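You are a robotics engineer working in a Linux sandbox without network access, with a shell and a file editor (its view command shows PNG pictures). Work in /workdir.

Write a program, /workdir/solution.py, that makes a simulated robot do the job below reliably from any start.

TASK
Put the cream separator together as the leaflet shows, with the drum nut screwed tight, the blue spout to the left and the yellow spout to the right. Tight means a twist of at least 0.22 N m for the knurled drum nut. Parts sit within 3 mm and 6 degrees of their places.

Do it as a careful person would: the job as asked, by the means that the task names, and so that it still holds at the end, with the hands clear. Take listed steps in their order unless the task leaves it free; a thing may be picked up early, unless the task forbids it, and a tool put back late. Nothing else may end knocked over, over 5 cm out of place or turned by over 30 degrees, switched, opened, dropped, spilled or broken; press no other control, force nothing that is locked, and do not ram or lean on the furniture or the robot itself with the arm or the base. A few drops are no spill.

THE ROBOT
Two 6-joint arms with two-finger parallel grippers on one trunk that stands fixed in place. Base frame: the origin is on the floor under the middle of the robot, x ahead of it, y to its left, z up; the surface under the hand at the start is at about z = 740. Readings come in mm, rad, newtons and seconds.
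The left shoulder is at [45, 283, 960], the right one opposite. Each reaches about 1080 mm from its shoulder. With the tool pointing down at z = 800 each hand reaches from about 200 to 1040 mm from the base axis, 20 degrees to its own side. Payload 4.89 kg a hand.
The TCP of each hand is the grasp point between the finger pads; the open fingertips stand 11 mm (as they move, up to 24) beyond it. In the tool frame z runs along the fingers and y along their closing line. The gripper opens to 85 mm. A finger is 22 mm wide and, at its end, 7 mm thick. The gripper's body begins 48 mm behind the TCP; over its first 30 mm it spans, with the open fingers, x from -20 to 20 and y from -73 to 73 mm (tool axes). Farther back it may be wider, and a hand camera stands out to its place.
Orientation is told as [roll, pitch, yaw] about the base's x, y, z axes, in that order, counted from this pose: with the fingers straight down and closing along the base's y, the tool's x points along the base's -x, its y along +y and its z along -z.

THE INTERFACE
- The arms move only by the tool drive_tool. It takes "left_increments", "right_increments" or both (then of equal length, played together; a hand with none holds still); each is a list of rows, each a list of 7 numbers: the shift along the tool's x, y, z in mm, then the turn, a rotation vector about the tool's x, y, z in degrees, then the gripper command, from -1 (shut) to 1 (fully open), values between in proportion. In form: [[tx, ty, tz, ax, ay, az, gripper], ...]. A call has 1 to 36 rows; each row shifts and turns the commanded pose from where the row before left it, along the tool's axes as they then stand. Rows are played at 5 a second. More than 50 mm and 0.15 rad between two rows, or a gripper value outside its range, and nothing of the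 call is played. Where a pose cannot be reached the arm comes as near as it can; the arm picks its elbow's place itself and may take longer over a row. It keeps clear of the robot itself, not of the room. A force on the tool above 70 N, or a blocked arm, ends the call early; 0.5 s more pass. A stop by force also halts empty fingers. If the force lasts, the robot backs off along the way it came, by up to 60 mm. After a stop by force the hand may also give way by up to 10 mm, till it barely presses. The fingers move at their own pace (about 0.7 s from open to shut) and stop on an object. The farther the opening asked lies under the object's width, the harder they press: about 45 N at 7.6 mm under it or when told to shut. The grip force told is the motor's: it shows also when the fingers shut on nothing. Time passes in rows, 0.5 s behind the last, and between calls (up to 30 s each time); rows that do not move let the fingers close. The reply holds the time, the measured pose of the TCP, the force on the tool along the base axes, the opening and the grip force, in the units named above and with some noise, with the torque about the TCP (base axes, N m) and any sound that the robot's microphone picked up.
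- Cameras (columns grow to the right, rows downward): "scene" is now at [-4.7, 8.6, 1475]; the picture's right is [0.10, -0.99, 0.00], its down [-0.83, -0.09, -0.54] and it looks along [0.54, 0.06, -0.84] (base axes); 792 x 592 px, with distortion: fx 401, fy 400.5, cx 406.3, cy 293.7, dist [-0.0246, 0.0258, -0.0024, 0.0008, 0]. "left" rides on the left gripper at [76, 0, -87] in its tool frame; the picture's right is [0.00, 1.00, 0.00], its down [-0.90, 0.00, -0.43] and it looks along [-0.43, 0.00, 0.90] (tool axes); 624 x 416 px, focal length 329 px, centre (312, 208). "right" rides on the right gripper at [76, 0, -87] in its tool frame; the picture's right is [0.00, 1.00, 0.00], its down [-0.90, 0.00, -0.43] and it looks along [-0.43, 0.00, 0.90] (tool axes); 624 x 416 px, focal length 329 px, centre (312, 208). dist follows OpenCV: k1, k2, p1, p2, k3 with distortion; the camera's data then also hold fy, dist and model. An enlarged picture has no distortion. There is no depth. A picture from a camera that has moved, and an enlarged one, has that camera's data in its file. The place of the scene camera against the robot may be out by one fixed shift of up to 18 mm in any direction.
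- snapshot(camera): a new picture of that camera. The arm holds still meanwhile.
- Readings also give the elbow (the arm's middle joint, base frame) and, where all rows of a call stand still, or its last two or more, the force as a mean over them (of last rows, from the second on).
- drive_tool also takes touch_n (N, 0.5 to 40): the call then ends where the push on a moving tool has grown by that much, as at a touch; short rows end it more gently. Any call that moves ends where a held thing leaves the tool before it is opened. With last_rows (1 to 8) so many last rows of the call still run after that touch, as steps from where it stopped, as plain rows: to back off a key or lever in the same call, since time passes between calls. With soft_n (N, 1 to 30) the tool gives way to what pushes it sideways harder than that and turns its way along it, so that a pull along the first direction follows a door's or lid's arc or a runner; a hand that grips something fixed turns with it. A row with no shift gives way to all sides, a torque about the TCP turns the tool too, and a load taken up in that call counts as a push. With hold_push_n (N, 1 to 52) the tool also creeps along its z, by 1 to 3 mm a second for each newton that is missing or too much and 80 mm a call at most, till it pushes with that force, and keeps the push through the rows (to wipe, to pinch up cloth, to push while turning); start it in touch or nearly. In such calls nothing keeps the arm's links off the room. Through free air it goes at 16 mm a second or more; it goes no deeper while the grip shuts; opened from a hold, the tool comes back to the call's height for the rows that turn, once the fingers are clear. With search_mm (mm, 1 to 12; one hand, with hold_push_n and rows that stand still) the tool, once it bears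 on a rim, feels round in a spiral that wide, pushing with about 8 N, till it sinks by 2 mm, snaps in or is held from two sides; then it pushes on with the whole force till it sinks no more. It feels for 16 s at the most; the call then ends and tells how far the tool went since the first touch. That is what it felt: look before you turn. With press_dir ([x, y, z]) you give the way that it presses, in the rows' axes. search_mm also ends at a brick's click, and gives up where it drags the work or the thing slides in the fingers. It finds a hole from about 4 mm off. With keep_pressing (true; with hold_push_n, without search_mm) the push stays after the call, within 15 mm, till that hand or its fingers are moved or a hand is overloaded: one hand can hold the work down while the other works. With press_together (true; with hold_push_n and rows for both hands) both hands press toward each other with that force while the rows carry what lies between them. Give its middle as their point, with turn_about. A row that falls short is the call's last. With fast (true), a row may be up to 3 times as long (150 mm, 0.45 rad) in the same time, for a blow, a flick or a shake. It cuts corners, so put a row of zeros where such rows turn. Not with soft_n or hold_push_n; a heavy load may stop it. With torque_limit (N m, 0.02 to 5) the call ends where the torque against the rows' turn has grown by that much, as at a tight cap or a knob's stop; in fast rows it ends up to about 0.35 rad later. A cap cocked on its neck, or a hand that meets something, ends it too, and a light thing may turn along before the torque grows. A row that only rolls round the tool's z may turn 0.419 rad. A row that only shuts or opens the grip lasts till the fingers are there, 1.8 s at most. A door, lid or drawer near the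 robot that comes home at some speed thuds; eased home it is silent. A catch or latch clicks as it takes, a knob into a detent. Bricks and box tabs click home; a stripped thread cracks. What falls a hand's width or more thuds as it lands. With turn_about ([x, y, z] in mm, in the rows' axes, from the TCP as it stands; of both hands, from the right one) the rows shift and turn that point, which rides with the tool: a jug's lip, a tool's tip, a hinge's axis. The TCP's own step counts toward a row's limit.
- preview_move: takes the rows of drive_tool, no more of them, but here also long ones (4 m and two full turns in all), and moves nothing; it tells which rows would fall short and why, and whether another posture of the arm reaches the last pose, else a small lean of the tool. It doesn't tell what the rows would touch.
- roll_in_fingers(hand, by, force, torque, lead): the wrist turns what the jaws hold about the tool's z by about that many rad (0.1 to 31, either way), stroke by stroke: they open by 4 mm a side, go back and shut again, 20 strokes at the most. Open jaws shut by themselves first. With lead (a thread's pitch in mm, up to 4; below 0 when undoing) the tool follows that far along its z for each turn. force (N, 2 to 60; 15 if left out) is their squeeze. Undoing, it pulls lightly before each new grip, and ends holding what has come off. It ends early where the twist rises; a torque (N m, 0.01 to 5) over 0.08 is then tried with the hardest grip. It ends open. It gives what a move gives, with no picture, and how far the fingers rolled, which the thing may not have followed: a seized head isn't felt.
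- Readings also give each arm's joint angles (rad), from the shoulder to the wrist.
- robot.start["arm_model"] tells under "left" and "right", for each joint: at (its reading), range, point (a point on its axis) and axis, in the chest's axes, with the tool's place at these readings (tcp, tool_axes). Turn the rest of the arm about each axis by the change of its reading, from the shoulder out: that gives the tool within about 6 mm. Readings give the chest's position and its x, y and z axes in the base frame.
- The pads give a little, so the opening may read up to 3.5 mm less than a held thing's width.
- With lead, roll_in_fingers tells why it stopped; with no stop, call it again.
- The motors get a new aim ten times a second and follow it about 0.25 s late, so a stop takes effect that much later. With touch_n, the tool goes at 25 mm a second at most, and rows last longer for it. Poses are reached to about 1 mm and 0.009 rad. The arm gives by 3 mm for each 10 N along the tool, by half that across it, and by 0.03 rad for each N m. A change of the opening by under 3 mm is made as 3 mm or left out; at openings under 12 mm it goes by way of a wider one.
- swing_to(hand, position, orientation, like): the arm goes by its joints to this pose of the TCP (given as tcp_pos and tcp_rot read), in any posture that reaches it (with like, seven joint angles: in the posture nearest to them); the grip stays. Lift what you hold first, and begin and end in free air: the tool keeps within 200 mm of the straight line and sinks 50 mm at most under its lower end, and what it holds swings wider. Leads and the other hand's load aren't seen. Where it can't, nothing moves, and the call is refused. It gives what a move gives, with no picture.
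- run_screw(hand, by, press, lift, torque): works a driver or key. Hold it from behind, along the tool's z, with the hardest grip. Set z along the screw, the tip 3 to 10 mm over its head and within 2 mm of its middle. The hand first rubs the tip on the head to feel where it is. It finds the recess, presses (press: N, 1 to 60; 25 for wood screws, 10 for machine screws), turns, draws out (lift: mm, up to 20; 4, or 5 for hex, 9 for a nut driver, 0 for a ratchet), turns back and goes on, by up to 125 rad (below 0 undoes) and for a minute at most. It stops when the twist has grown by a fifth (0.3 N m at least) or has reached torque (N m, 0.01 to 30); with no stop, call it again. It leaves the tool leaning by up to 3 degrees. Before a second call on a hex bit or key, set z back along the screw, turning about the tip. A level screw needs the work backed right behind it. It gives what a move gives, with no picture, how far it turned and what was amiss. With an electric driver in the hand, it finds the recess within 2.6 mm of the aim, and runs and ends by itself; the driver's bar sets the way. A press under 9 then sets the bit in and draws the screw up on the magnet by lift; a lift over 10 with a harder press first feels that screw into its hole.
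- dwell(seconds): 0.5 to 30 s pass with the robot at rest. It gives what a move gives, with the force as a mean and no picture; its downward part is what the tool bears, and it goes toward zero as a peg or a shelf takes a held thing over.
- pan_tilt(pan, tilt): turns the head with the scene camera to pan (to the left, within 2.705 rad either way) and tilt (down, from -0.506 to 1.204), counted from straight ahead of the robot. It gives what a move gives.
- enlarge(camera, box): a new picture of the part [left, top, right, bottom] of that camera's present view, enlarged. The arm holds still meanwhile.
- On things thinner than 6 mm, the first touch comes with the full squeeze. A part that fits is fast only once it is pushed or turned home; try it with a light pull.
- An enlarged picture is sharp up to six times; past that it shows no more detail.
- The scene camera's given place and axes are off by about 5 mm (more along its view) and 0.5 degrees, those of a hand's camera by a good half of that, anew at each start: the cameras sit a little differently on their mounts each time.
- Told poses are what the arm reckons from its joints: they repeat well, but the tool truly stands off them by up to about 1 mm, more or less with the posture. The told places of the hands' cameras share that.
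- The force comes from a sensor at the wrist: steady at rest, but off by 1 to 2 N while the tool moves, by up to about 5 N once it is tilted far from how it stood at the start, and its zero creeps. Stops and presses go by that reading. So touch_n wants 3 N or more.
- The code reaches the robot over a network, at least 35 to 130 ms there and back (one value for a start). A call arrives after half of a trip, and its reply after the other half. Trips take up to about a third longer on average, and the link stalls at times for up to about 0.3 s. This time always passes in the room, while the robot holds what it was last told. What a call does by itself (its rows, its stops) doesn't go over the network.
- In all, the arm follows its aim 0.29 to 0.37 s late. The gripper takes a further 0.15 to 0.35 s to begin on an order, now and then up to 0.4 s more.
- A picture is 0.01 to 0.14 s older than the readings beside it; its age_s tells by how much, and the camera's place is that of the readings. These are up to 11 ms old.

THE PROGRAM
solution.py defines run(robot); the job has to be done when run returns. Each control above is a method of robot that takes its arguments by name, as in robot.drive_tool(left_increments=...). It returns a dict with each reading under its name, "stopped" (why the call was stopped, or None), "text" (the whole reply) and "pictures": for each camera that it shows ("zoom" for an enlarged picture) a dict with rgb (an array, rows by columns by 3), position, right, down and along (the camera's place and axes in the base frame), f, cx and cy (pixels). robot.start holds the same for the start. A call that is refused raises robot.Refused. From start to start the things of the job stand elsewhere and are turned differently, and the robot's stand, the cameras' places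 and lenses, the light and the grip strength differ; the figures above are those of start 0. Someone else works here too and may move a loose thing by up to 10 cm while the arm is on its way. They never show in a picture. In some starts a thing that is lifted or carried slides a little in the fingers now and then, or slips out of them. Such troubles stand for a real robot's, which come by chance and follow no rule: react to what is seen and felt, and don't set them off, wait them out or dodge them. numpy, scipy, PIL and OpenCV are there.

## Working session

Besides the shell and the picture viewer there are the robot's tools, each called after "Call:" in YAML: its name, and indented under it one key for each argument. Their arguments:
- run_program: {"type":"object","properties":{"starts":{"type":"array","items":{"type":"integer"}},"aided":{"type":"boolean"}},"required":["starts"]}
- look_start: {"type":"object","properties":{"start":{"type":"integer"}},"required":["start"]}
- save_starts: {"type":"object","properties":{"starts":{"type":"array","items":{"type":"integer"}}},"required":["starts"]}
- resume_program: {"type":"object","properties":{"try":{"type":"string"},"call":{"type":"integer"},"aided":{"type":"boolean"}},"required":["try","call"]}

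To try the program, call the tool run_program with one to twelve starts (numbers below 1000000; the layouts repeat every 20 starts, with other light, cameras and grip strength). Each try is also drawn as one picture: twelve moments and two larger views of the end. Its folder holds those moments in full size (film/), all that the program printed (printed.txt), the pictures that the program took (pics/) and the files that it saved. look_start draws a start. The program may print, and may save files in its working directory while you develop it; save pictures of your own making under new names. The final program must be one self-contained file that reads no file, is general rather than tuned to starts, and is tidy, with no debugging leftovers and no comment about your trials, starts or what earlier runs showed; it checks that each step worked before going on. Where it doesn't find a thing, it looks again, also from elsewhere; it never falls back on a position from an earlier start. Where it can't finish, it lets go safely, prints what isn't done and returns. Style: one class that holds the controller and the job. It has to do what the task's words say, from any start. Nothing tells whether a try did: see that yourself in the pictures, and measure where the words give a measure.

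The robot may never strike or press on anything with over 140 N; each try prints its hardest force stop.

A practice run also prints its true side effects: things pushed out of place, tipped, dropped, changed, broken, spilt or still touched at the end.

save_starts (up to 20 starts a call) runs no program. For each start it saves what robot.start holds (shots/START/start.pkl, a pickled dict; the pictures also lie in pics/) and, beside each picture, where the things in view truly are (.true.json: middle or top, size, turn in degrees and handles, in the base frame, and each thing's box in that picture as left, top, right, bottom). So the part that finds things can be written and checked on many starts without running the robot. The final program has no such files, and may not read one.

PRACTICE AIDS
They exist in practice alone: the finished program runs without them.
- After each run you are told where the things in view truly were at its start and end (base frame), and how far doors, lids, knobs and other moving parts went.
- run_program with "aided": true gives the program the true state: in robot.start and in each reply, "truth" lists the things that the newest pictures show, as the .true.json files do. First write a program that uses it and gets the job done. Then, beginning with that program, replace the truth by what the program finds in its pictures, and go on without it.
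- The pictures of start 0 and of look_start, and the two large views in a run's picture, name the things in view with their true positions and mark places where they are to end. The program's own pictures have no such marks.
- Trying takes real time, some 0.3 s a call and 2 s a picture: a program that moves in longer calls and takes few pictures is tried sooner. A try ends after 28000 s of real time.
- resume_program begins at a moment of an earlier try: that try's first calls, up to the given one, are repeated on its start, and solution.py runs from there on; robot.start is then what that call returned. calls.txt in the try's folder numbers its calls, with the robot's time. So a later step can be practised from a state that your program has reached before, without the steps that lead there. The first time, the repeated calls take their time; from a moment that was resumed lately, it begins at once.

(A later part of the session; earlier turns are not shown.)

```bash
cd /workdir; ls . src dev runs; cat src/a_head.py src/b_motion.py
```

```text
.:
dev
pics
runs
shots
solution.py
src
start0
t.png
t0.png
t1.png

dev:
cal0.pkl
cal1.pkl
e1.py
e2.py
e3.py
e4.py
e5.py
e6.py
e7.py
e8.py
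geo.py
lib0.py
mont.py
t1.py
t2.py
t3.py
t4.py
t5.py
t6.py
t7.py
t8.py
t9.py
vlib.py

runs:
001_start0
003_start0
004_start0
005_start0
006_start0
007_start0
008_start0
009_start0
010_start0
011_start2
011_start8
012_start102
012_start107
012_start108
013_start108

src:
a_head.py
b_motion.py
c_vision.py
d_scene.py
"""Assembles a cream separator with two arms, guided by the hand cameras and by touch.

Every part is a body of revolution. Its pose is the middle of its foot (pos) and a rotation (rot)
whose z is the part's axis and whose x points along its tube, notches or lugs. Lengths are in mm,
angles in degrees.
"""
from types import SimpleNamespace as Record

import cv2
import numpy as np
from scipy.ndimage import gaussian_filter, gaussian_filter1d, label, maximum_filter
from scipy.optimize import least_squares
from scipy.spatial.transform import Rotation

TABLE = 740.0
UP = np.array([0.0, 0.0, 1.0])
LEVEL = np.eye(3)
TOOL_DOWN = np.diag([-1.0, 1.0, -1.0])
CAMERA_PLACE = np.array([76.0, 0.0, -87.0])
CAMERA_AXES = np.array([[0, 1, 0], [-0.9026, 0, -0.4305], [-0.4305, 0, 0.9026]]).T
SIDE = {'left': 1, 'right': -1}

# Colours against the table's, as logarithms (brightness, red over green, blue over green),
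# and how far each may stray.
COLOURS = {
    'white': ((0.6, 0.07, 0.12), (0.22, 0.12, 0.15)),
    'dark': ((-0.8, 0.05, 0.12), (0.35, 0.15, 0.2)),
    'steel': ((0.1, 0.08, 0.05), (0.6, 0.16, 0.25)),
    'blue': ((-0.55, -0.45, 0.55), (0.4, 0.2, 0.2)),
    'yellow': ((-0.2, 0.3, -1.1), (0.45, 0.15, 0.4)),
    'brass': ((0.2, 0.25, -0.6), (0.5, 0.2, 0.5)),
    'orange': ((0.1, 0.65, -0.5), (0.4, 0.2, 0.3)),
    'red': ((0.0, 0.8, -0.05), (0.4, 0.2, 0.2)),
    'green': ((-0.6, -0.6, -0.2), (0.4, 0.17, 0.17)),
}

# body: the outline of the half section as (radius, height). rings: its edges that a picture shows.
# tints: rings of known colour. bar: (radius, height, half width) along the tube, lugs or notches.
# rests: the heights over the table at which it may lie. plain: how well its rings match in a good
# picture. The most distinct parts come first.
PARTS = {
    'motor': Record(
        body=[(0, 0), (77, 0), (77, 22), (63.7, 72), (63.7, 104), (61.3, 104), (61.3, 66),
              (48.7, 66), (48.7, 74), (0, 74)],
        rings=[(63.5, 104), (61.3, 104), (48.5, 74)], tints=[(30, 74, 'dark')],
        bar=[(43, 80, 3.3), (44.5, 80, 3.3), (46, 80, 3.3)], rests=[0], plain=0.85),
    'bowl': Record(
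        body=[(0, 0), (25, 0), (25, 7), (65, 22), (85, 50), (91, 82), (87.5, 82), (82, 50),
              (63, 25), (25, 10), (10.7, 10), (10.7, 26.5), (8.6, 26.5), (8.6, 3), (0, 3)],
        rings=[(91.1, 82), (87.6, 82), (10.8, 26.5), (8.5, 26.5)], tints=[(63, 25, 'steel')],
        bar=[], rests=[0], plain=0.85),
    'blue spout': Record(
        body=[(0, 0), (61, 0), (63.7, 6), (63.7, 52), (61.4, 52), (61.4, 30), (45, 35),
              (26.7, 74), (24.1, 74), (24.1, 5), (0, 5)],
        rings=[(63.5, 52), (61.4, 52), (26.8, 74), (24.2, 74)], tints=[(36, 54, 'blue')],
        bar=[(85, 35.5, 8.6), (100, 33, 7.9), (113, 31, 7.3)], rests=[0], plain=0.85),
    'yellow spout': Record(
        body=[(0, 0), (61, 0), (63.7, 6), (63.7, 32), (61.4, 32), (61.4, 10), (45, 15),
              (26.7, 46), (24.1, 46), (24.1, 5), (0, 5)],
        rings=[(63.5, 32), (61.4, 32), (26.8, 46), (24.2, 46)], tints=[(36, 31, 'yellow')],
        bar=[(85, 16.5, 8.6), (100, 14, 7.9), (113, 12, 7.3)], rests=[0], plain=0.85),
    'chamber': Record(
        body=[(0, 0), (61, 0), (64, 6), (64, 8), (28.5, 30), (28.5, 62), (26.7, 62), (26.7, 33),
              (0, 33)],
        rings=[(63.9, 7.5), (28.7, 62), (26.6, 62)], tints=[(46, 19.5, 'white')],
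        bar=[], rests=[0], plain=0.85),
    'base': Record(
        body=[(0, 0), (47, 0), (47, 8), (32, 8), (32, 11), (14, 11), (12, 30), (12, 116),
              (9.3, 119), (0, 119)],
        rings=[(46.8, 8), (31.9, 11), (9.3, 119), (6.9, 119)], tints=[(40, 8, 'steel')],
        bar=[(43, 8, 4.2), (44.3, 8, 4.2), (45.6, 8, 4.2)], rests=[0], plain=0.75),
    'hood': Record(
        body=[(37, 0), (38.7, 0), (38.7, 51), (17, 80), (17, 91), (15.8, 92), (12.3, 92),
              (12.3, 80), (37, 50)],
        rings=[(15.9, 92), (12.3, 92), (38.6, 51), (38.7, 0.5)], tints=[(28, 66, 'steel')],
        bar=[], rests=[0], plain=0.65),
    'seal': Record(
        body=[(33, 0), (38.5, 0), (38.5, 6), (33, 6)],
        rings=[(38.4, 5), (32.8, 5), (38.6, 1), (33, 1)], tints=[(35.7, 6, 'red')],
        bar=[], rests=[16, 0], plain=0.8),
    'float': Record(
        body=[(0, 0), (20, 0), (22, 2), (22, 12.4), (19.8, 14), (6.5, 14), (6.5, 23), (5.6, 24),
              (0, 24)],
        rings=[(21.8, 12), (21.8, 2), (19.8, 14), (5.5, 24)], tints=[(15, 14, 'orange')],
        bar=[], rests=[0], plain=0.85),
    'parting disc': Record(
        body=[(30, 0), (31, 0), (15.4, 21), (15.4, 30), (12.3, 30), (12.3, 21)],
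        rings=[(15.4, 30), (12.3, 30), (30.8, 0.3)], tints=[(23, 11, 'green')],
        bar=[], rests=[0], plain=0.85),
    'disc': Record(
        body=[(28, 0), (29.3, 0), (15.4, 19), (15.4, 27), (12.3, 27), (12.3, 19)],
        rings=[(15.4, 27), (12.3, 27), (28.9, 0.3)], tints=[(22, 10.5, 'steel')],
        bar=[], rests=[0], plain=0.85),
    'nut': Record(
        body=[(11.4, 0), (18.5, 0), (18.5, 13), (11.4, 13)],
        rings=[(18, 13), (11.4, 13), (18.5, 0.5), (11.4, 0)], tints=[(15, 13, 'brass')],
        bar=[], rests=[0], plain=0.85),
    'stopper': Record(
        body=[(0, 0), (6.3, 0), (7.6, 2.5), (7.6, 17), (11, 17), (11, 20), (5.5, 24), (5.5, 80),
              (11, 82), (11, 98), (9.3, 100), (0, 100)],
        rings=[(10.9, 97.5), (10.9, 82.5), (10.8, 19.5), (7.6, 3)],
        tints=[(6, 100, 'dark'), (8, 22.5, 'dark')], bar=[], rests=[6], plain=0.45),
}

# height: of the fingertips over the part's foot. wall: the radius of the wall that is pinched, or 0
# for a grip across the axis. width, opening, release: the fingers' gap on it, before and after.
# seat: the height of its foot in the finished separator. on: the part that centres it.
GRIPS = {
    'base': Record(height=84, wall=0, tilts=[0], width=24, opening=46, release=42,
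                   seat=74, on='motor'),
    'seal': Record(height=1.3, wall=35.6, tilts=[-45], width=5.5, opening=17, release=13,
                   seat=82, on='base'),
    'disc': Record(height=20.5, wall=0, tilts=[0], width=30.5, opening=48, release=42,
                   seat=86.5, on='base'),
    'parting disc': Record(height=22.5, wall=0, tilts=[0], width=30.5, opening=48, release=42,
                           seat=135, on='base'),
    'hood': Record(height=82.5, wall=0, tilts=[0], width=34, opening=52, release=46,
                   seat=88, on='base'),
    'nut': Record(height=2, wall=0, tilts=[0], width=36.8, opening=54, release=54,
                  seat=180.5, on='base'),
    'blue spout': Record(height=39, wall=62.5, tilts=[0], width=4, opening=17, release=14,
                         seat=98, on='motor'),
    'yellow spout': Record(height=19, wall=62.5, tilts=[0], width=4, opening=17, release=14,
                           seat=144, on='blue spout'),
    'chamber': Record(height=42, wall=0, tilts=[0, -15, 15], width=57.5, opening=74, release=70,
                      seat=170, on='yellow spout'),
    'float': Record(height=16, wall=0, tilts=[0, -12, 12], width=12.8, opening=28, release=17,
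                    seat=202, on='chamber'),
    'bowl': Record(height=14, wall=0, tilts=[0], width=21, opening=38, release=34,
                   seat=225, on='chamber'),
    'stopper': Record(height=80, wall=0, tilts=[0], width=22, opening=42, release=38,
                      seat=234.5, on='bowl'),
}
DISC_PITCH = 8.0
NUT_TRAVEL = 6.0
NUT_TORQUE = 0.35
ORDER = ['base', 'seal'] + ['disc'] * 6 + ['parting disc', 'hood', 'nut', 'blue spout',
                                           'yellow spout', 'chamber', 'float', 'bowl', 'stopper']


class SeparatorJob:
    def __init__(self, robot):
        self.robot = robot
        self.state = robot.start
        self.aim = {hand: self.pose(hand) for hand in SIDE}
        self.opening = {hand: 85.0 for hand in SIDE}
        self.offsets = {hand: np.zeros(6) for hand in SIDE}
        self.level = {hand: TABLE for hand in SIDE}
        self.cloth = {}
        self.sections = {}
        self.loose = []
        self.stack = []
        self.leaflet = []
        self.board = []
        self.hand = None
        self.load = None

    # ------------------------------------------------------------------ moving

    def call(self, control, **arguments):
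        reply = getattr(self.robot, control)(**arguments)
        if 'left_tcp_pos' in reply:
            self.state = reply
        return reply

    def pose(self, hand):
        rot = Rotation.from_euler('xyz', self.state[hand + '_tcp_rot']).as_matrix() @ TOOL_DOWN
        return np.array(self.state[hand + '_tcp_pos'], float), rot

    @staticmethod
    def yaw(rot):
        return np.degrees(np.arctan2(-rot[0, 1], rot[1, 1]))

    def path(self, start, goals, pace):
        """Poses at most a row apart through the goals; the wrist never turns through the back."""
        poses = []
        for goal in goals:
            yaws = self.yaw(start[1]), self.yaw(goal[1])
            first, last = self.turn('z', -yaws[0]) @ start[1], self.turn('z', -yaws[1]) @ goal[1]
            swing = Rotation.from_matrix(first.T @ last).as_rotvec()
            angle = np.radians(abs(yaws[1] - yaws[0])) + np.linalg.norm(swing)
            count = int(np.ceil(max(np.linalg.norm(goal[0] - start[0]) / pace, angle / 0.145, 0.5)))
            for share in np.arange(1, count + 1) / count:
                rot = self.turn('z', np.interp(share, (0, 1), yaws)) @ first
                poses.append((start[0] + share * (goal[0] - start[0]),
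                              rot @ Rotation.from_rotvec(share * swing).as_matrix()))
            start = goal
        return poses

    def rows(self, hand, start, poses):
        rows = []
        for pos, rot in poses:
            spin = np.degrees(Rotation.from_matrix(start[1].T @ rot).as_rotvec())
            row = np.r_[(pos - start[0]) @ start[1], spin, self.opening[hand] / 42.5 - 1]
            rows.append(row.tolist())
            start = pos, rot
        return rows

    def drive(self, paths, **options):
        """Plays poses for one or both hands. Tells why it stopped early, or None."""
        length = max(map(len, paths.values()))
        paths = {hand: poses + poses[-1:] * (length - len(poses)) for hand, poses in paths.items()}
        for first in range(0, length, 36):
            pieces = {hand: poses[first:first + 36] for hand, poses in paths.items()}
            rows = {hand + '_increments': self.rows(hand, self.aim[hand], poses)
                    for hand, poses in pieces.items()}
            stopped = self.call('drive_tool', **rows, **options)['stopped']
            for hand, poses in pieces.items():
                self.aim[hand] = self.pose(hand) if stopped or 'soft_n' in options else poses[-1]
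            if stopped:
                return stopped
        return None

    def move(self, goals, pace=45):
        """Moves hands through free air: goals holds a list of poses for each."""
        paths = {hand: self.path(self.aim[hand], poses, pace) + poses[-1:]
                 for hand, poses in goals.items()}
        stopped = self.drive(paths)
        if stopped:
            raise RuntimeError(stopped)
        for hand in goals:
            # The aim is known only by reckoning, so it is drawn toward the readings.
            (aim, aim_rot), (pos, rot) = self.aim[hand], self.pose(hand)
            if np.linalg.norm(pos - aim) > 8:
                self.aim[hand] = pos, rot
                raise RuntimeError(f'the {hand} arm fell short')
            error = Rotation.from_matrix(rot @ aim_rot.T).as_rotvec()
            self.aim[hand] = (aim + 0.4 * (pos - aim),
                              Rotation.from_rotvec(0.4 * error).as_matrix() @ aim_rot)

    def feel(self, hand, pos, rot, gentle=0.0, **options):
        """Moves until it gets there or touches something; the last stretch (mm) goes gently."""
        way = pos - self.aim[hand][0]
        near = pos - way * min(gentle / max(np.linalg.norm(way), 1e-6), 1), rot
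        poses = self.path(self.aim[hand], [near], 5) + self.path(near, [(pos, rot)], 2)
        return self.drive({hand: poses}, touch_n=6, **options)

    def grip(self, hand, opening):
        self.opening[hand] = opening
        self.drive({hand: [self.aim[hand]]})
        return self.state[hand + '_width']

    def reachable(self, hand, goals):
        start, poses = self.aim[hand], []
        for goal in goals:
            leg = self.path(start, [goal], 60)
            poses += leg[::-1][::6][::-1]
            start = goal
        rows = self.rows(hand, self.aim[hand], poses)
        return 'every row is in reach' in self.call('preview_move', **{hand + '_increments': rows})

    # ------------------------------------------------------------------ keeping clear

    def solids(self, thing):
        """A part as upright cylinders: x, y, radius, bottom, top."""
        body = PARTS[thing.name].body
        corners = [(r, z) for r, z in body if not any(q >= r and h > z or q > r and h >= z
                                                      for q, h in body)]
        x, y, foot = thing.pos
        solids = [(x, y, r, foot, foot + z) for r, z in corners]
        if 'spout' in thing.name:
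            for radius, height, _ in PARTS[thing.name].bar:
                x, y, z = thing.pos + thing.rot @ [radius, 0, height]
                solids.append((x, y, 11, z - 10, z + 10))
        return solids

    def obstacles(self, but=None, stack=True):
        things = [t for t in self.loose + (self.stack if stack else []) if t is not but]
        board = [] if but is not None and but.name in ('seal', 'stopper') else self.board
        solids = [solid for thing in things for solid in self.solids(thing)]
        return np.array(solids + self.leaflet + board).reshape(-1, 5)

    def hand_solids(self, hand, pos, rot, opening):
        """The gripper, its camera and the arm's wrist as upright cylinders."""
        gap, tip = opening / 2, self.tip(opening)
        balls = [(x, side * y, z, r) for side in (1, -1) for x, y, z, r in (
            (-6, gap + 4, tip - 6, 6), (6, gap + 4, tip - 6, 6), (0, gap + 5, tip - 26, 12),
            (0, gap + 16, tip - 52, 17), (0, 44 + gap / 4, -68, 18))]
        balls += [(0, 0, -88, 40), (0, 0, -150, 44), (0, 0, -242, 60), (60, 0, -105, 15),
                  (85, 0, -97, 20), (-48, 0, -102, 24)]
        balls = np.array(balls)
        centres = pos + balls[:, :3] @ rot.T
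        wrist = pos - 242 * rot[:, 2]
        out = wrist[:2] - [60, 420 * SIDE[hand]]
        bearing = np.arctan2(out[1], out[0]) + SIDE[hand] * np.arcsin(134 / max(np.hypot(*out), 135))
        across = np.array([-np.sin(bearing), np.cos(bearing), 0])
        inward = np.cross(across, rot[:, 2])
        joint = wrist + 100 * inward / np.linalg.norm(inward)
        centres = np.vstack([centres, joint, joint + 127 * SIDE[hand] * across])
        radii = np.r_[balls[:, 3], 60, 60]
        return np.c_[centres[:, :2], radii, centres[:, 2] - radii, centres[:, 2] + radii]

    def clearance(self, hand, poses, opening, obstacles, held=None):
        """The least gap (mm) between obstacles and a hand, with what it holds, at these poses."""
        moving = [self.hand_solids(hand, pos, rot, opening) for pos, rot in poses]
        if held is not None:
            moving += [self.solids(self.carried(held, pose)) for pose in poses]
        a, b = np.vstack(moving)[:, None], obstacles[None]
        beside = np.hypot(a[..., 0] - b[..., 0], a[..., 1] - b[..., 1]) - a[..., 2] - b[..., 2]
        over = np.maximum(a[..., 3] - b[..., 4], b[..., 3] - a[..., 4])
        return np.maximum(beside, over).min(initial=1000)

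    @staticmethod
    def carried(held, pose):
        """Where a part that is held (its pose in the tool frame) is at a pose of the tool."""
        return Record(name=held.name, pos=pose[0] + pose[1] @ held.pos, rot=pose[1] @ held.rot)

    @staticmethod
    def in_tool(thing, pose):
        return Record(name=thing.name, pos=(thing.pos - pose[0]) @ pose[1], rot=pose[1].T @ thing.rot)

    def route(self, hand, start, goal, held=None):
        """The lowest way over everything between two poses."""
        obstacles = self.obstacles()
        opening = max(self.opening[hand], self.state[hand + '_width'])
        for height in np.arange(min(start[0][2], goal[0][2]), 1300, 12):
            ends = [(np.r_[pos[:2], max(pos[2], height)], rot) for pos, rot in (start, goal)]
            if self.clearance(hand, self.path(ends[0], ends, 20), opening, obstacles, held) > 14:
                break
        way = [end for end, own in zip(ends, (start, goal)) if end[0][2] > own[0][2]]
        return way + [goal]

    def travel(self, hand, pos, rot, opening=None):
        if opening is not None:
            self.opening[hand] = opening
        self.move({hand: self.route(hand, self.aim[hand], (pos, rot))})

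    def park(self, hand):
        pos = np.array([430.0, 430 * SIDE[hand], 1090])
        if np.linalg.norm(self.aim[hand][0] - pos) > 20:
            self.travel(hand, pos, self.tool(), 85)

    def use(self, hand):
        """Takes the other hand out of the way."""
        self.park('right' if hand == 'left' else 'left')
        self.hand = hand
```

```bash
cd /workdir; cat src/c_vision.py src/d_scene.py
```

```text
    # ------------------------------------------------------------------ geometry

    @staticmethod
    def turn(axis, angle):
        return Rotation.from_euler(axis, angle, degrees=True).as_matrix()

    @staticmethod
    def wrap(angle, period=360):
        return (angle + period / 2) % period - period / 2

    @staticmethod
    def heading(rot):
        return np.degrees(np.arctan2(rot[1, 0], rot[0, 0]))

    @staticmethod
    def lean(rot):
        return np.degrees(np.arccos(np.clip(rot[2, 2], -1, 1)))

    @staticmethod
    def circle(radius, height, angles):
        """Points round a part's axis; the arguments broadcast against each other."""
        radius, height, angles = np.broadcast_arrays(radius, height, np.radians(angles))
        return np.stack([radius * np.cos(angles), radius * np.sin(angles), height], -1)

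    @staticmethod
    def tip(width):
        """How far the fingertips stand beyond the TCP at an opening."""
        return np.sqrt(57.5 ** 2 - (width / 2 - 5.5) ** 2) - 33

    def tool(self, yaw=0.0, tilt=0.0):
        """Orientation of a tool that points down; tilt leans the fingers away from the camera."""
        return self.turn('z', yaw) @ self.turn('y', -tilt) @ TOOL_DOWN

    def finger_boxes(self, width):
        """One finger as boxes (x, y and z ranges in the tool frame); the other mirrors it."""
        gap, tip = width / 2, self.tip(width)
        return [((-11, 11), (gap, gap + 7.5), (tip - 12, tip)),
                ((-11, 11), (gap, gap + 14), (tip - 38, tip - 12)),
                ((-14, 14), (gap + 3, gap + 32), (tip - 56, tip - 38)),
                ((-19, 19), (min(gap + 3, 14), 62 + gap / 4), (-85, tip - 56))]

    # ------------------------------------------------------------------ pictures

    def make_view(self, hand, picture, width):
        """A picture with its camera's corrected place; what the fingers hide is blanked."""
        left, _, right = np.linalg.svd(np.array([picture[k] for k in ('right', 'down', 'along')]).T)
        view = Record(hand=hand, image=picture['rgb'].astype(np.float32), f=picture['f'],
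                      centre=np.array([picture['cx'], picture['cy']]),
                      told=(np.array(picture['position'], float), left @ right))
        self.mount(view, self.offsets[hand])
        tool = view.told[1] @ CAMERA_AXES.T
        tcp = view.told[0] - tool @ CAMERA_PLACE
        hidden = np.zeros(view.image.shape[:2], np.uint8)
        for box in self.finger_boxes(width):
            corners = np.stack(np.meshgrid(*box), -1).reshape(-1, 3)
            for side in (1, -1):
                outline = self.project(view, tcp + (corners * [1, side, 1]) @ tool.T)
                cv2.fillConvexPoly(hidden, cv2.convexHull(outline.astype(np.int32)), 1)
        margin = 1 + 2 * int(view.f / 160)
        view.image[cv2.dilate(hidden, np.ones((margin, margin), np.uint8)) > 0] = np.nan
        return view

    @staticmethod
    def mount(view, offset):
        """Corrects a view for how its camera sits on the hand (shift in mm, turn in mrad)."""
        origin, axes = view.told
        view.origin = origin + axes @ offset[:3]
        view.axes = axes @ Rotation.from_rotvec(offset[3:] * 1e-3).as_matrix()

    @staticmethod
    def project(view, points):
        local = (points - view.origin) @ view.axes
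        return local[..., :2] / np.maximum(local[..., 2:], 5) * view.f + view.centre

    def sample(self, view, points, image=None):
        """Colours at a 2-D array of points; NaN where the view doesn't show them."""
        pixels = (self.project(view, points) - 0.5).astype(np.float32)
        return cv2.remap(view.image if image is None else image, pixels, None, cv2.INTER_LINEAR,
                         borderValue=(np.nan,) * 3)

    def exposed(self, name, points, eye):
        """Which points of a part its own body doesn't hide from an eye; all in the part's frame."""
        if name not in self.sections:
            section = np.zeros((520, 400), np.uint8)
            cv2.fillPoly(section, [np.int32(np.array(PARTS[name].body) * 4)], 1)
            self.sections[name] = cv2.erode(section, np.ones((3, 3), np.uint8)) > 0
        rays = eye - points
        rays /= np.linalg.norm(rays, axis=-1, keepdims=True)
        path = points[..., None, :] + rays[..., None, :] * np.arange(1.5, 130)[:, None]
        radius = np.clip(np.hypot(path[..., 0], path[..., 1]) * 4, 0, 399).astype(int)
        height = np.clip(path[..., 2] * 4, -1, 519).astype(int)
        return ~self.sections[name][height, radius].any(-1)

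    # ------------------------------------------------------------------ finding parts

    def candidates(self, name, view, pos, rot, reach, step, count=1):
        """The places in the plane of a part's foot where its rings match a picture best."""
        scale = view.f / np.linalg.norm(pos - view.origin)
        image = cv2.GaussianBlur(view.image, (0, 0), max(0.4 * step * scale, 0.5))
        half = int(reach / step)
        match = seen = 0
        for height in {z for _, z in PARTS[name].rings}:
            radii = [r / step for r, z in PARTS[name].rings if z == height]
            rim = int(max(radii)) + 2
            line = np.arange(-half - rim, half + rim + 1) * step
            plane = np.stack(np.broadcast_arrays(line[None], line[:, None], height), -1)
            patch = self.sample(view, pos + plane @ rot.T, image)
            gy, gx = np.gradient(patch, axis=(0, 1))
            xx, yy, xy = (gx * gx).sum(-1), (gy * gy).sum(-1), (gx * gy).sum(-1)
            power = xx + yy + 40
            y, x = np.mgrid[-rim:rim + 1, -rim:rim + 1]
            ring = sum(np.clip(1 - abs(np.hypot(x, y) - r), 0, 1) / (2 * np.pi * r) for r in radii)
            twice = 2 * np.arctan2(y, x)
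            along, across, valid = (
                cv2.filter2D(np.nan_to_num(field).astype(np.float32), -1,
                             (ring * kernel).astype(np.float32))[rim:-rim, rim:-rim]
                for field, kernel in (((xx - yy) / power, np.cos(twice)),
                                      (2 * xy / power, np.sin(twice)), (np.isfinite(power), 1)))
            match, seen = match + along + across, seen + valid
        match = match / np.maximum(seen, 0.6 * len(PARTS[name].rings)) / PARTS[name].plain
        rows, columns = np.nonzero(match == maximum_filter(match, int(15 / step)))
        best = np.argsort(-match[rows, columns])[:count]
        return [(match[i, j], pos + rot @ [(j - half) * step, (i - half) * step, 0])
                for i, j in zip(rows[best], columns[best])]

    def edges(self, name, view, pos, rot, window):
        """The edges in a picture that lie within a window (mm) of a part's rings."""
        rings = np.array(PARTS[name].rings)
        angles = np.arange(0, 360, 3.0)
        points = self.circle(rings[:, :1], rings[:, 1:], angles)
        pixels = self.project(view, pos + points @ rot.T)
        tangent = np.roll(pixels, -1, 1) - np.roll(pixels, 1, 1)
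        normal = tangent[..., ::-1] * [1, -1] / (np.linalg.norm(tangent, axis=-1)[..., None] + 1e-9)
        scale = view.f / np.maximum((pos + points @ rot.T - view.origin) @ view.axes[:, 2], 5)
        pitch = np.maximum(window * scale, 1.2) / 10
        steps = np.arange(-16, 17)
        probes = pixels[:, :, None] + normal[:, :, None] * (pitch[..., None] * steps)[..., None]
        colours = cv2.remap(view.image, (probes - 0.5).astype(np.float32).reshape(-1, 33, 2), None,
                            cv2.INTER_LINEAR, borderValue=(np.nan,) * 3).reshape(-1, 120, 33, 3)
        slope = gaussian_filter(colours, (0, 0.7, 1.5, 0), order=(0, 0, 1, 0), truncate=3,
                                mode=('nearest', 'wrap', 'nearest', 'nearest'))[:, :, 5:-5]
        slope = np.linalg.norm(slope, axis=-1) / pitch[..., None]
        shown = np.isfinite(slope).all(-1) & self.exposed(name, points, (view.origin - pos) @ rot)
        slope = np.nan_to_num(slope)
        peaks = (slope[..., 1:-1] > slope[..., :-2]) & (slope[..., 1:-1] >= slope[..., 2:])
        merit = peaks * np.sqrt(slope[..., 1:-1]) * np.exp(-(steps[6:-6] / 12) ** 2)
        best = merit.argmax(-1)[..., None]
        before, peak, after = (np.take_along_axis(slope, best + k, -1)[..., 0] for k in range(3))
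        shift = best[..., 0] - 10 + (after - before) / (2 * (2 * peak - before - after) + 1e-9)
        found = shown & peaks.any(-1) & (peak > 1.5)
        return Record(view=view, points=points[found], normal=normal[found], scale=scale[found],
                      pixels=(pixels + normal * (pitch * shift)[..., None])[found],
                      weight=np.sqrt(peak / (peak + 8))[found], shown=shown.sum(), total=shown.size)

    def misfit(self, edges, pos, rot):
        """How far (mm) each edge lies from its ring."""
        gaps = self.project(edges.view, pos + edges.points @ rot.T) - edges.pixels
        return (gaps * edges.normal).sum(-1) / edges.scale

    def fit(self, name, view, pos, rot, play, frame=None):
        """Fits a part's rings to a picture.

        play: how far the pose may be off, as shifts along and turns about the axes of frame, a
        pose. The result's match is the share of the visible rings that has an edge right on it.
        """
        play = np.array(play, float)
        pivot, axes = frame or (pos, LEVEL)

        def moved(change):
            change = change * play
            spin = Rotation.from_rotvec(np.radians(axes @ change[3:])).as_matrix()
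            return pivot + spin @ (pos - pivot) + axes @ change[:3], spin @ rot

        def residuals(change):
            gaps = self.misfit(found, *moved(change)) * found.weight / (window / 6)
            return np.concatenate([np.sign(gaps) * np.sqrt(np.log1p(gaps ** 2)), 3 * change])

        change = np.zeros(6)
        for window in (2.0, 1.2, 0.8):
            found = self.edges(name, view, *moved(change), window)
            change = least_squares(residuals, change, x_scale=1 / np.maximum(play, 0.1),
                                   max_nfev=15).x
        pos, rot = moved(change)
        found = self.edges(name, view, pos, rot, 1.2)
        hits = found.weight @ (abs(self.misfit(found, pos, rot)) < 0.2 + 0.4 / found.scale)
        return Record(name=name, pos=pos, rot=rot, match=hits / max(found.shown, found.total / 4))

    def tint_match(self, colours, hand, colour):
        """0 to 1: how much pixels look like a named colour."""
        ratio = np.log((colours + 5) / (self.cloth[hand] + 5))
        look = np.stack([ratio.mean(-1), ratio[..., 0] - ratio[..., 1],
                         ratio[..., 2] - ratio[..., 1]], -1)
        usual, spread = COLOURS[colour]
        return 1 / (1 + ((((look - usual) / spread) ** 2).sum(-1) / 6) ** 2)

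    def likeness(self, name, view, pos, rot=LEVEL):
        """0 to 1: how well the colours in a picture go with a part at this pose."""
        shares = []
        for radius, height, colour in PARTS[name].tints:
            points = self.circle(radius, height, np.arange(0, 360, 10.0))
            colours = self.sample(view, (pos + points @ rot.T)[None])[0]
            shown = np.isfinite(colours[:, 0]) & self.exposed(name, points, (view.origin - pos) @ rot)
            if shown.sum() > 4:
                shares.append(np.median(self.tint_match(colours[shown], view.hand, colour)))
        return np.mean(shares) if shares else 0.0

    def aligned(self, thing, view):
        """A part's rotation with its x along the tube, lugs or notches that a picture shows."""
        angles = np.arange(0, 360, 0.5)
        contrast = []
        for radius, height, half in PARTS[thing.name].bar:
            across = np.degrees(half * np.linspace(-1.9, 1.9, 20) / radius)
            points = self.circle(radius, height, angles[:, None] + across)
            colours = self.sample(view, thing.pos + points @ thing.rot.T)
            one = colours[:, 5:8].mean(1) - colours[:, 2:5].mean(1)
            other = colours[:, 12:15].mean(1) - colours[:, 15:18].mean(1)
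            bar = np.sqrt(np.maximum((one * other).sum(-1), 0))
            if 'spout' in thing.name:
                bar *= self.tint_match(colours[:, 6:14].mean(1), view.hand, thing.name.split()[0])
            eye = (view.origin - thing.pos) @ thing.rot
            contrast.append(np.nan_to_num(bar) * self.exposed(thing.name, points[:, 10] + UP, eye))
        contrast = gaussian_filter1d(np.mean(contrast, 0), 1.5, mode='wrap')
        ends = [0] if 'spout' in thing.name else [0, 360]
        joint = sum(np.sqrt(np.roll(maximum_filter(contrast, 7, mode='wrap'), end)) for end in ends)
        near = gaussian_filter1d(joint, 3, mode='wrap').argmax() + np.arange(-12, 13)
        peaks = [contrast[(near + end) % 720] for end in ends]
        if min(peak.max() for peak in peaks) < 6:
            return None
        peaks = [np.maximum(peak - 0.5 * peak.max(), 0) for peak in peaks]
        return thing.rot @ self.turn('z', np.mean([peak @ near / peak.sum() / 2 for peak in peaks]))

    def label_side(self, motor, views):
        """The motor's rotation with its y pointing away from the green label."""
        greens = []
        for middle in (-90, 90):
            points = self.circle(np.array([[75.5], [73], [70.5]]), np.array([[28], [38], [48]]),
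                                 middle + np.arange(-20, 21, 2.0))
            shares = []
            for view in views:
                eye = (view.origin - motor.pos) @ motor.rot
                colours = self.sample(view, motor.pos + points @ motor.rot.T)
                shown = np.isfinite(colours[..., 0]) & self.exposed('motor', points, eye)
                shares += list(self.tint_match(colours[shown], view.hand, 'green'))
            greens.append(np.mean(shares) if len(shares) > 20 else 0.15)
        return motor.rot if greens[0] > greens[1] else motor.rot @ self.turn('z', 180)

    @staticmethod
    def size(name):
        """A part's radius and height."""
        return np.max(PARTS[name].body, 0)

    def conflicts(self, name, pos, view, others):
        """Whether a part seen at pos would stand in another one or be hidden by it."""
        radius, height = self.size(name)
        top = pos + height * UP
        for other in others:
            other_radius, other_height = self.size(other.name)
            if np.linalg.norm((other.pos - pos)[:2]) < 0.7 * (radius + other_radius):
                return True
            rise = max(other.pos[2] + other_height - top[2], 0) / (view.origin[2] - top[2])
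            sight = top + (view.origin - top) * np.linspace(0, rise, 20)[:, None]
            if np.linalg.norm((sight - other.pos)[:, :2], axis=1).min() < other_radius:
                return True
        return False

    def identify(self, views, names, known):
        """Finds the named parts on the table in survey pictures, away from the known things."""
        found = []
        for name in (name for name in PARTS if name in names):
            options = []
            for view in views:
                below = np.array([view.origin[0] + 30, view.origin[1], TABLE + PARTS[name].rests[0]])
                for score, pos in self.candidates(name, view, below, LEVEL, 310, 1.5, 16):
                    options.append((score * self.likeness(name, view, pos), pos, view))
            ranked = []
            for score, pos, view in options:
                second = [s for s, p, v in options if v is not view and np.linalg.norm(p - pos) < 7]
                ranked.append((score + 0.25 * min(max(second, default=0), score), pos, view))
            for score, pos, view in sorted(ranked, key=lambda option: -option[0]):
                if score < 0.62 or sum(t.name == name for t in found) == names.count(name):
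                    break
                if not self.conflicts(name, pos, view, known + found):
                    thing = Record(name=name, pos=pos, rot=LEVEL, match=score)
                    if 'spout' in name:
                        turned = [self.aligned(thing, v) for v in [view] + views]
                        thing.rot = next((rot for rot in turned if rot is not None), LEVEL)
                    found.append(thing)
        return found

    def trace_leaflet(self, views, things):
        """The leaflet, which leans back from its foot, as upright cylinders."""
        xs, ys = np.arange(560, 1000, 5.0), np.arange(-650, 750, 5.0)
        plane = np.stack(np.broadcast_arrays(xs[:, None], ys[None], TABLE), -1)
        white, seen = np.ones(plane.shape[:2], bool), np.zeros(plane.shape[:2], bool)
        for view in views:
            colours = self.sample(view, plane)
            shown = np.isfinite(colours[..., 0])
            paper = np.uint8(self.tint_match(np.nan_to_num(colours), view.hand, 'white') > 0.5)
            paper = cv2.morphologyEx(paper, cv2.MORPH_OPEN, np.ones((2, 2)))
            white &= ~shown | (cv2.morphologyEx(paper, cv2.MORPH_CLOSE, np.ones((9, 9))) > 0)
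            seen |= shown
        for thing in things:
            reach = self.size(thing.name)[0] + 15
            seen &= np.linalg.norm(plane[..., :2] - thing.pos[:2], axis=-1) > reach
        patches, count = label(cv2.morphologyEx(np.uint8(white & seen), cv2.MORPH_OPEN,
                                                np.ones((5, 15))))
        if count == 0:
            return []
        sheet = patches == 1 + np.bincount(patches.ravel())[1:].argmax()
        return [(xs[sheet[:, j].argmax()] + back + 12, ys[j], 16, TABLE,
                 TABLE + min(3.5 * (back + 25), 270))
                for j in np.nonzero(sheet.any(0))[0][::4] for back in (0, 20, 40, 60, 85)]

    def calibrate(self, views, pos):
        """Finds how a hand's camera sits, and the motor's place, from several views of the motor."""
        places = [self.candidates('motor', view, pos, LEVEL, 25, 0.8)[0][1] for view in views]
        state = np.r_[np.zeros(6), pos]

        def residuals(state):
            for view in views:
                self.mount(view, state[:6])
            gaps = [self.misfit(e, state[6:], LEVEL) * e.weight for e in found]
            return np.concatenate(gaps + [state[:6] * 0.1, [(state[8] - TABLE + 0.5) * 0.8]])

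        for softness in (1.0, 0.3, 0.2):
            places = [self.fit('motor', view, place, LEVEL, (3, 3, 3, 0, 0, 0)).pos
                      for view, place in zip(views, places)]
            found = [self.edges('motor', v, place, LEVEL, 1.0) for v, place in zip(views, places)]
            state = least_squares(residuals, state, loss='soft_l1', f_scale=softness).x
            places = [state[6:]] * len(views)
        return state[:6], state[6:], np.median(abs(residuals(state)))

    def table_colour(self, views):
        xs, ys = np.arange(290, 660, 5.0), np.arange(-450, 620, 5.0)
        plane = np.stack(np.broadcast_arrays(xs[:, None], ys[None], TABLE), -1)
        return np.nanmedian([self.sample(view, plane) for view in views], (0, 1, 2))
```

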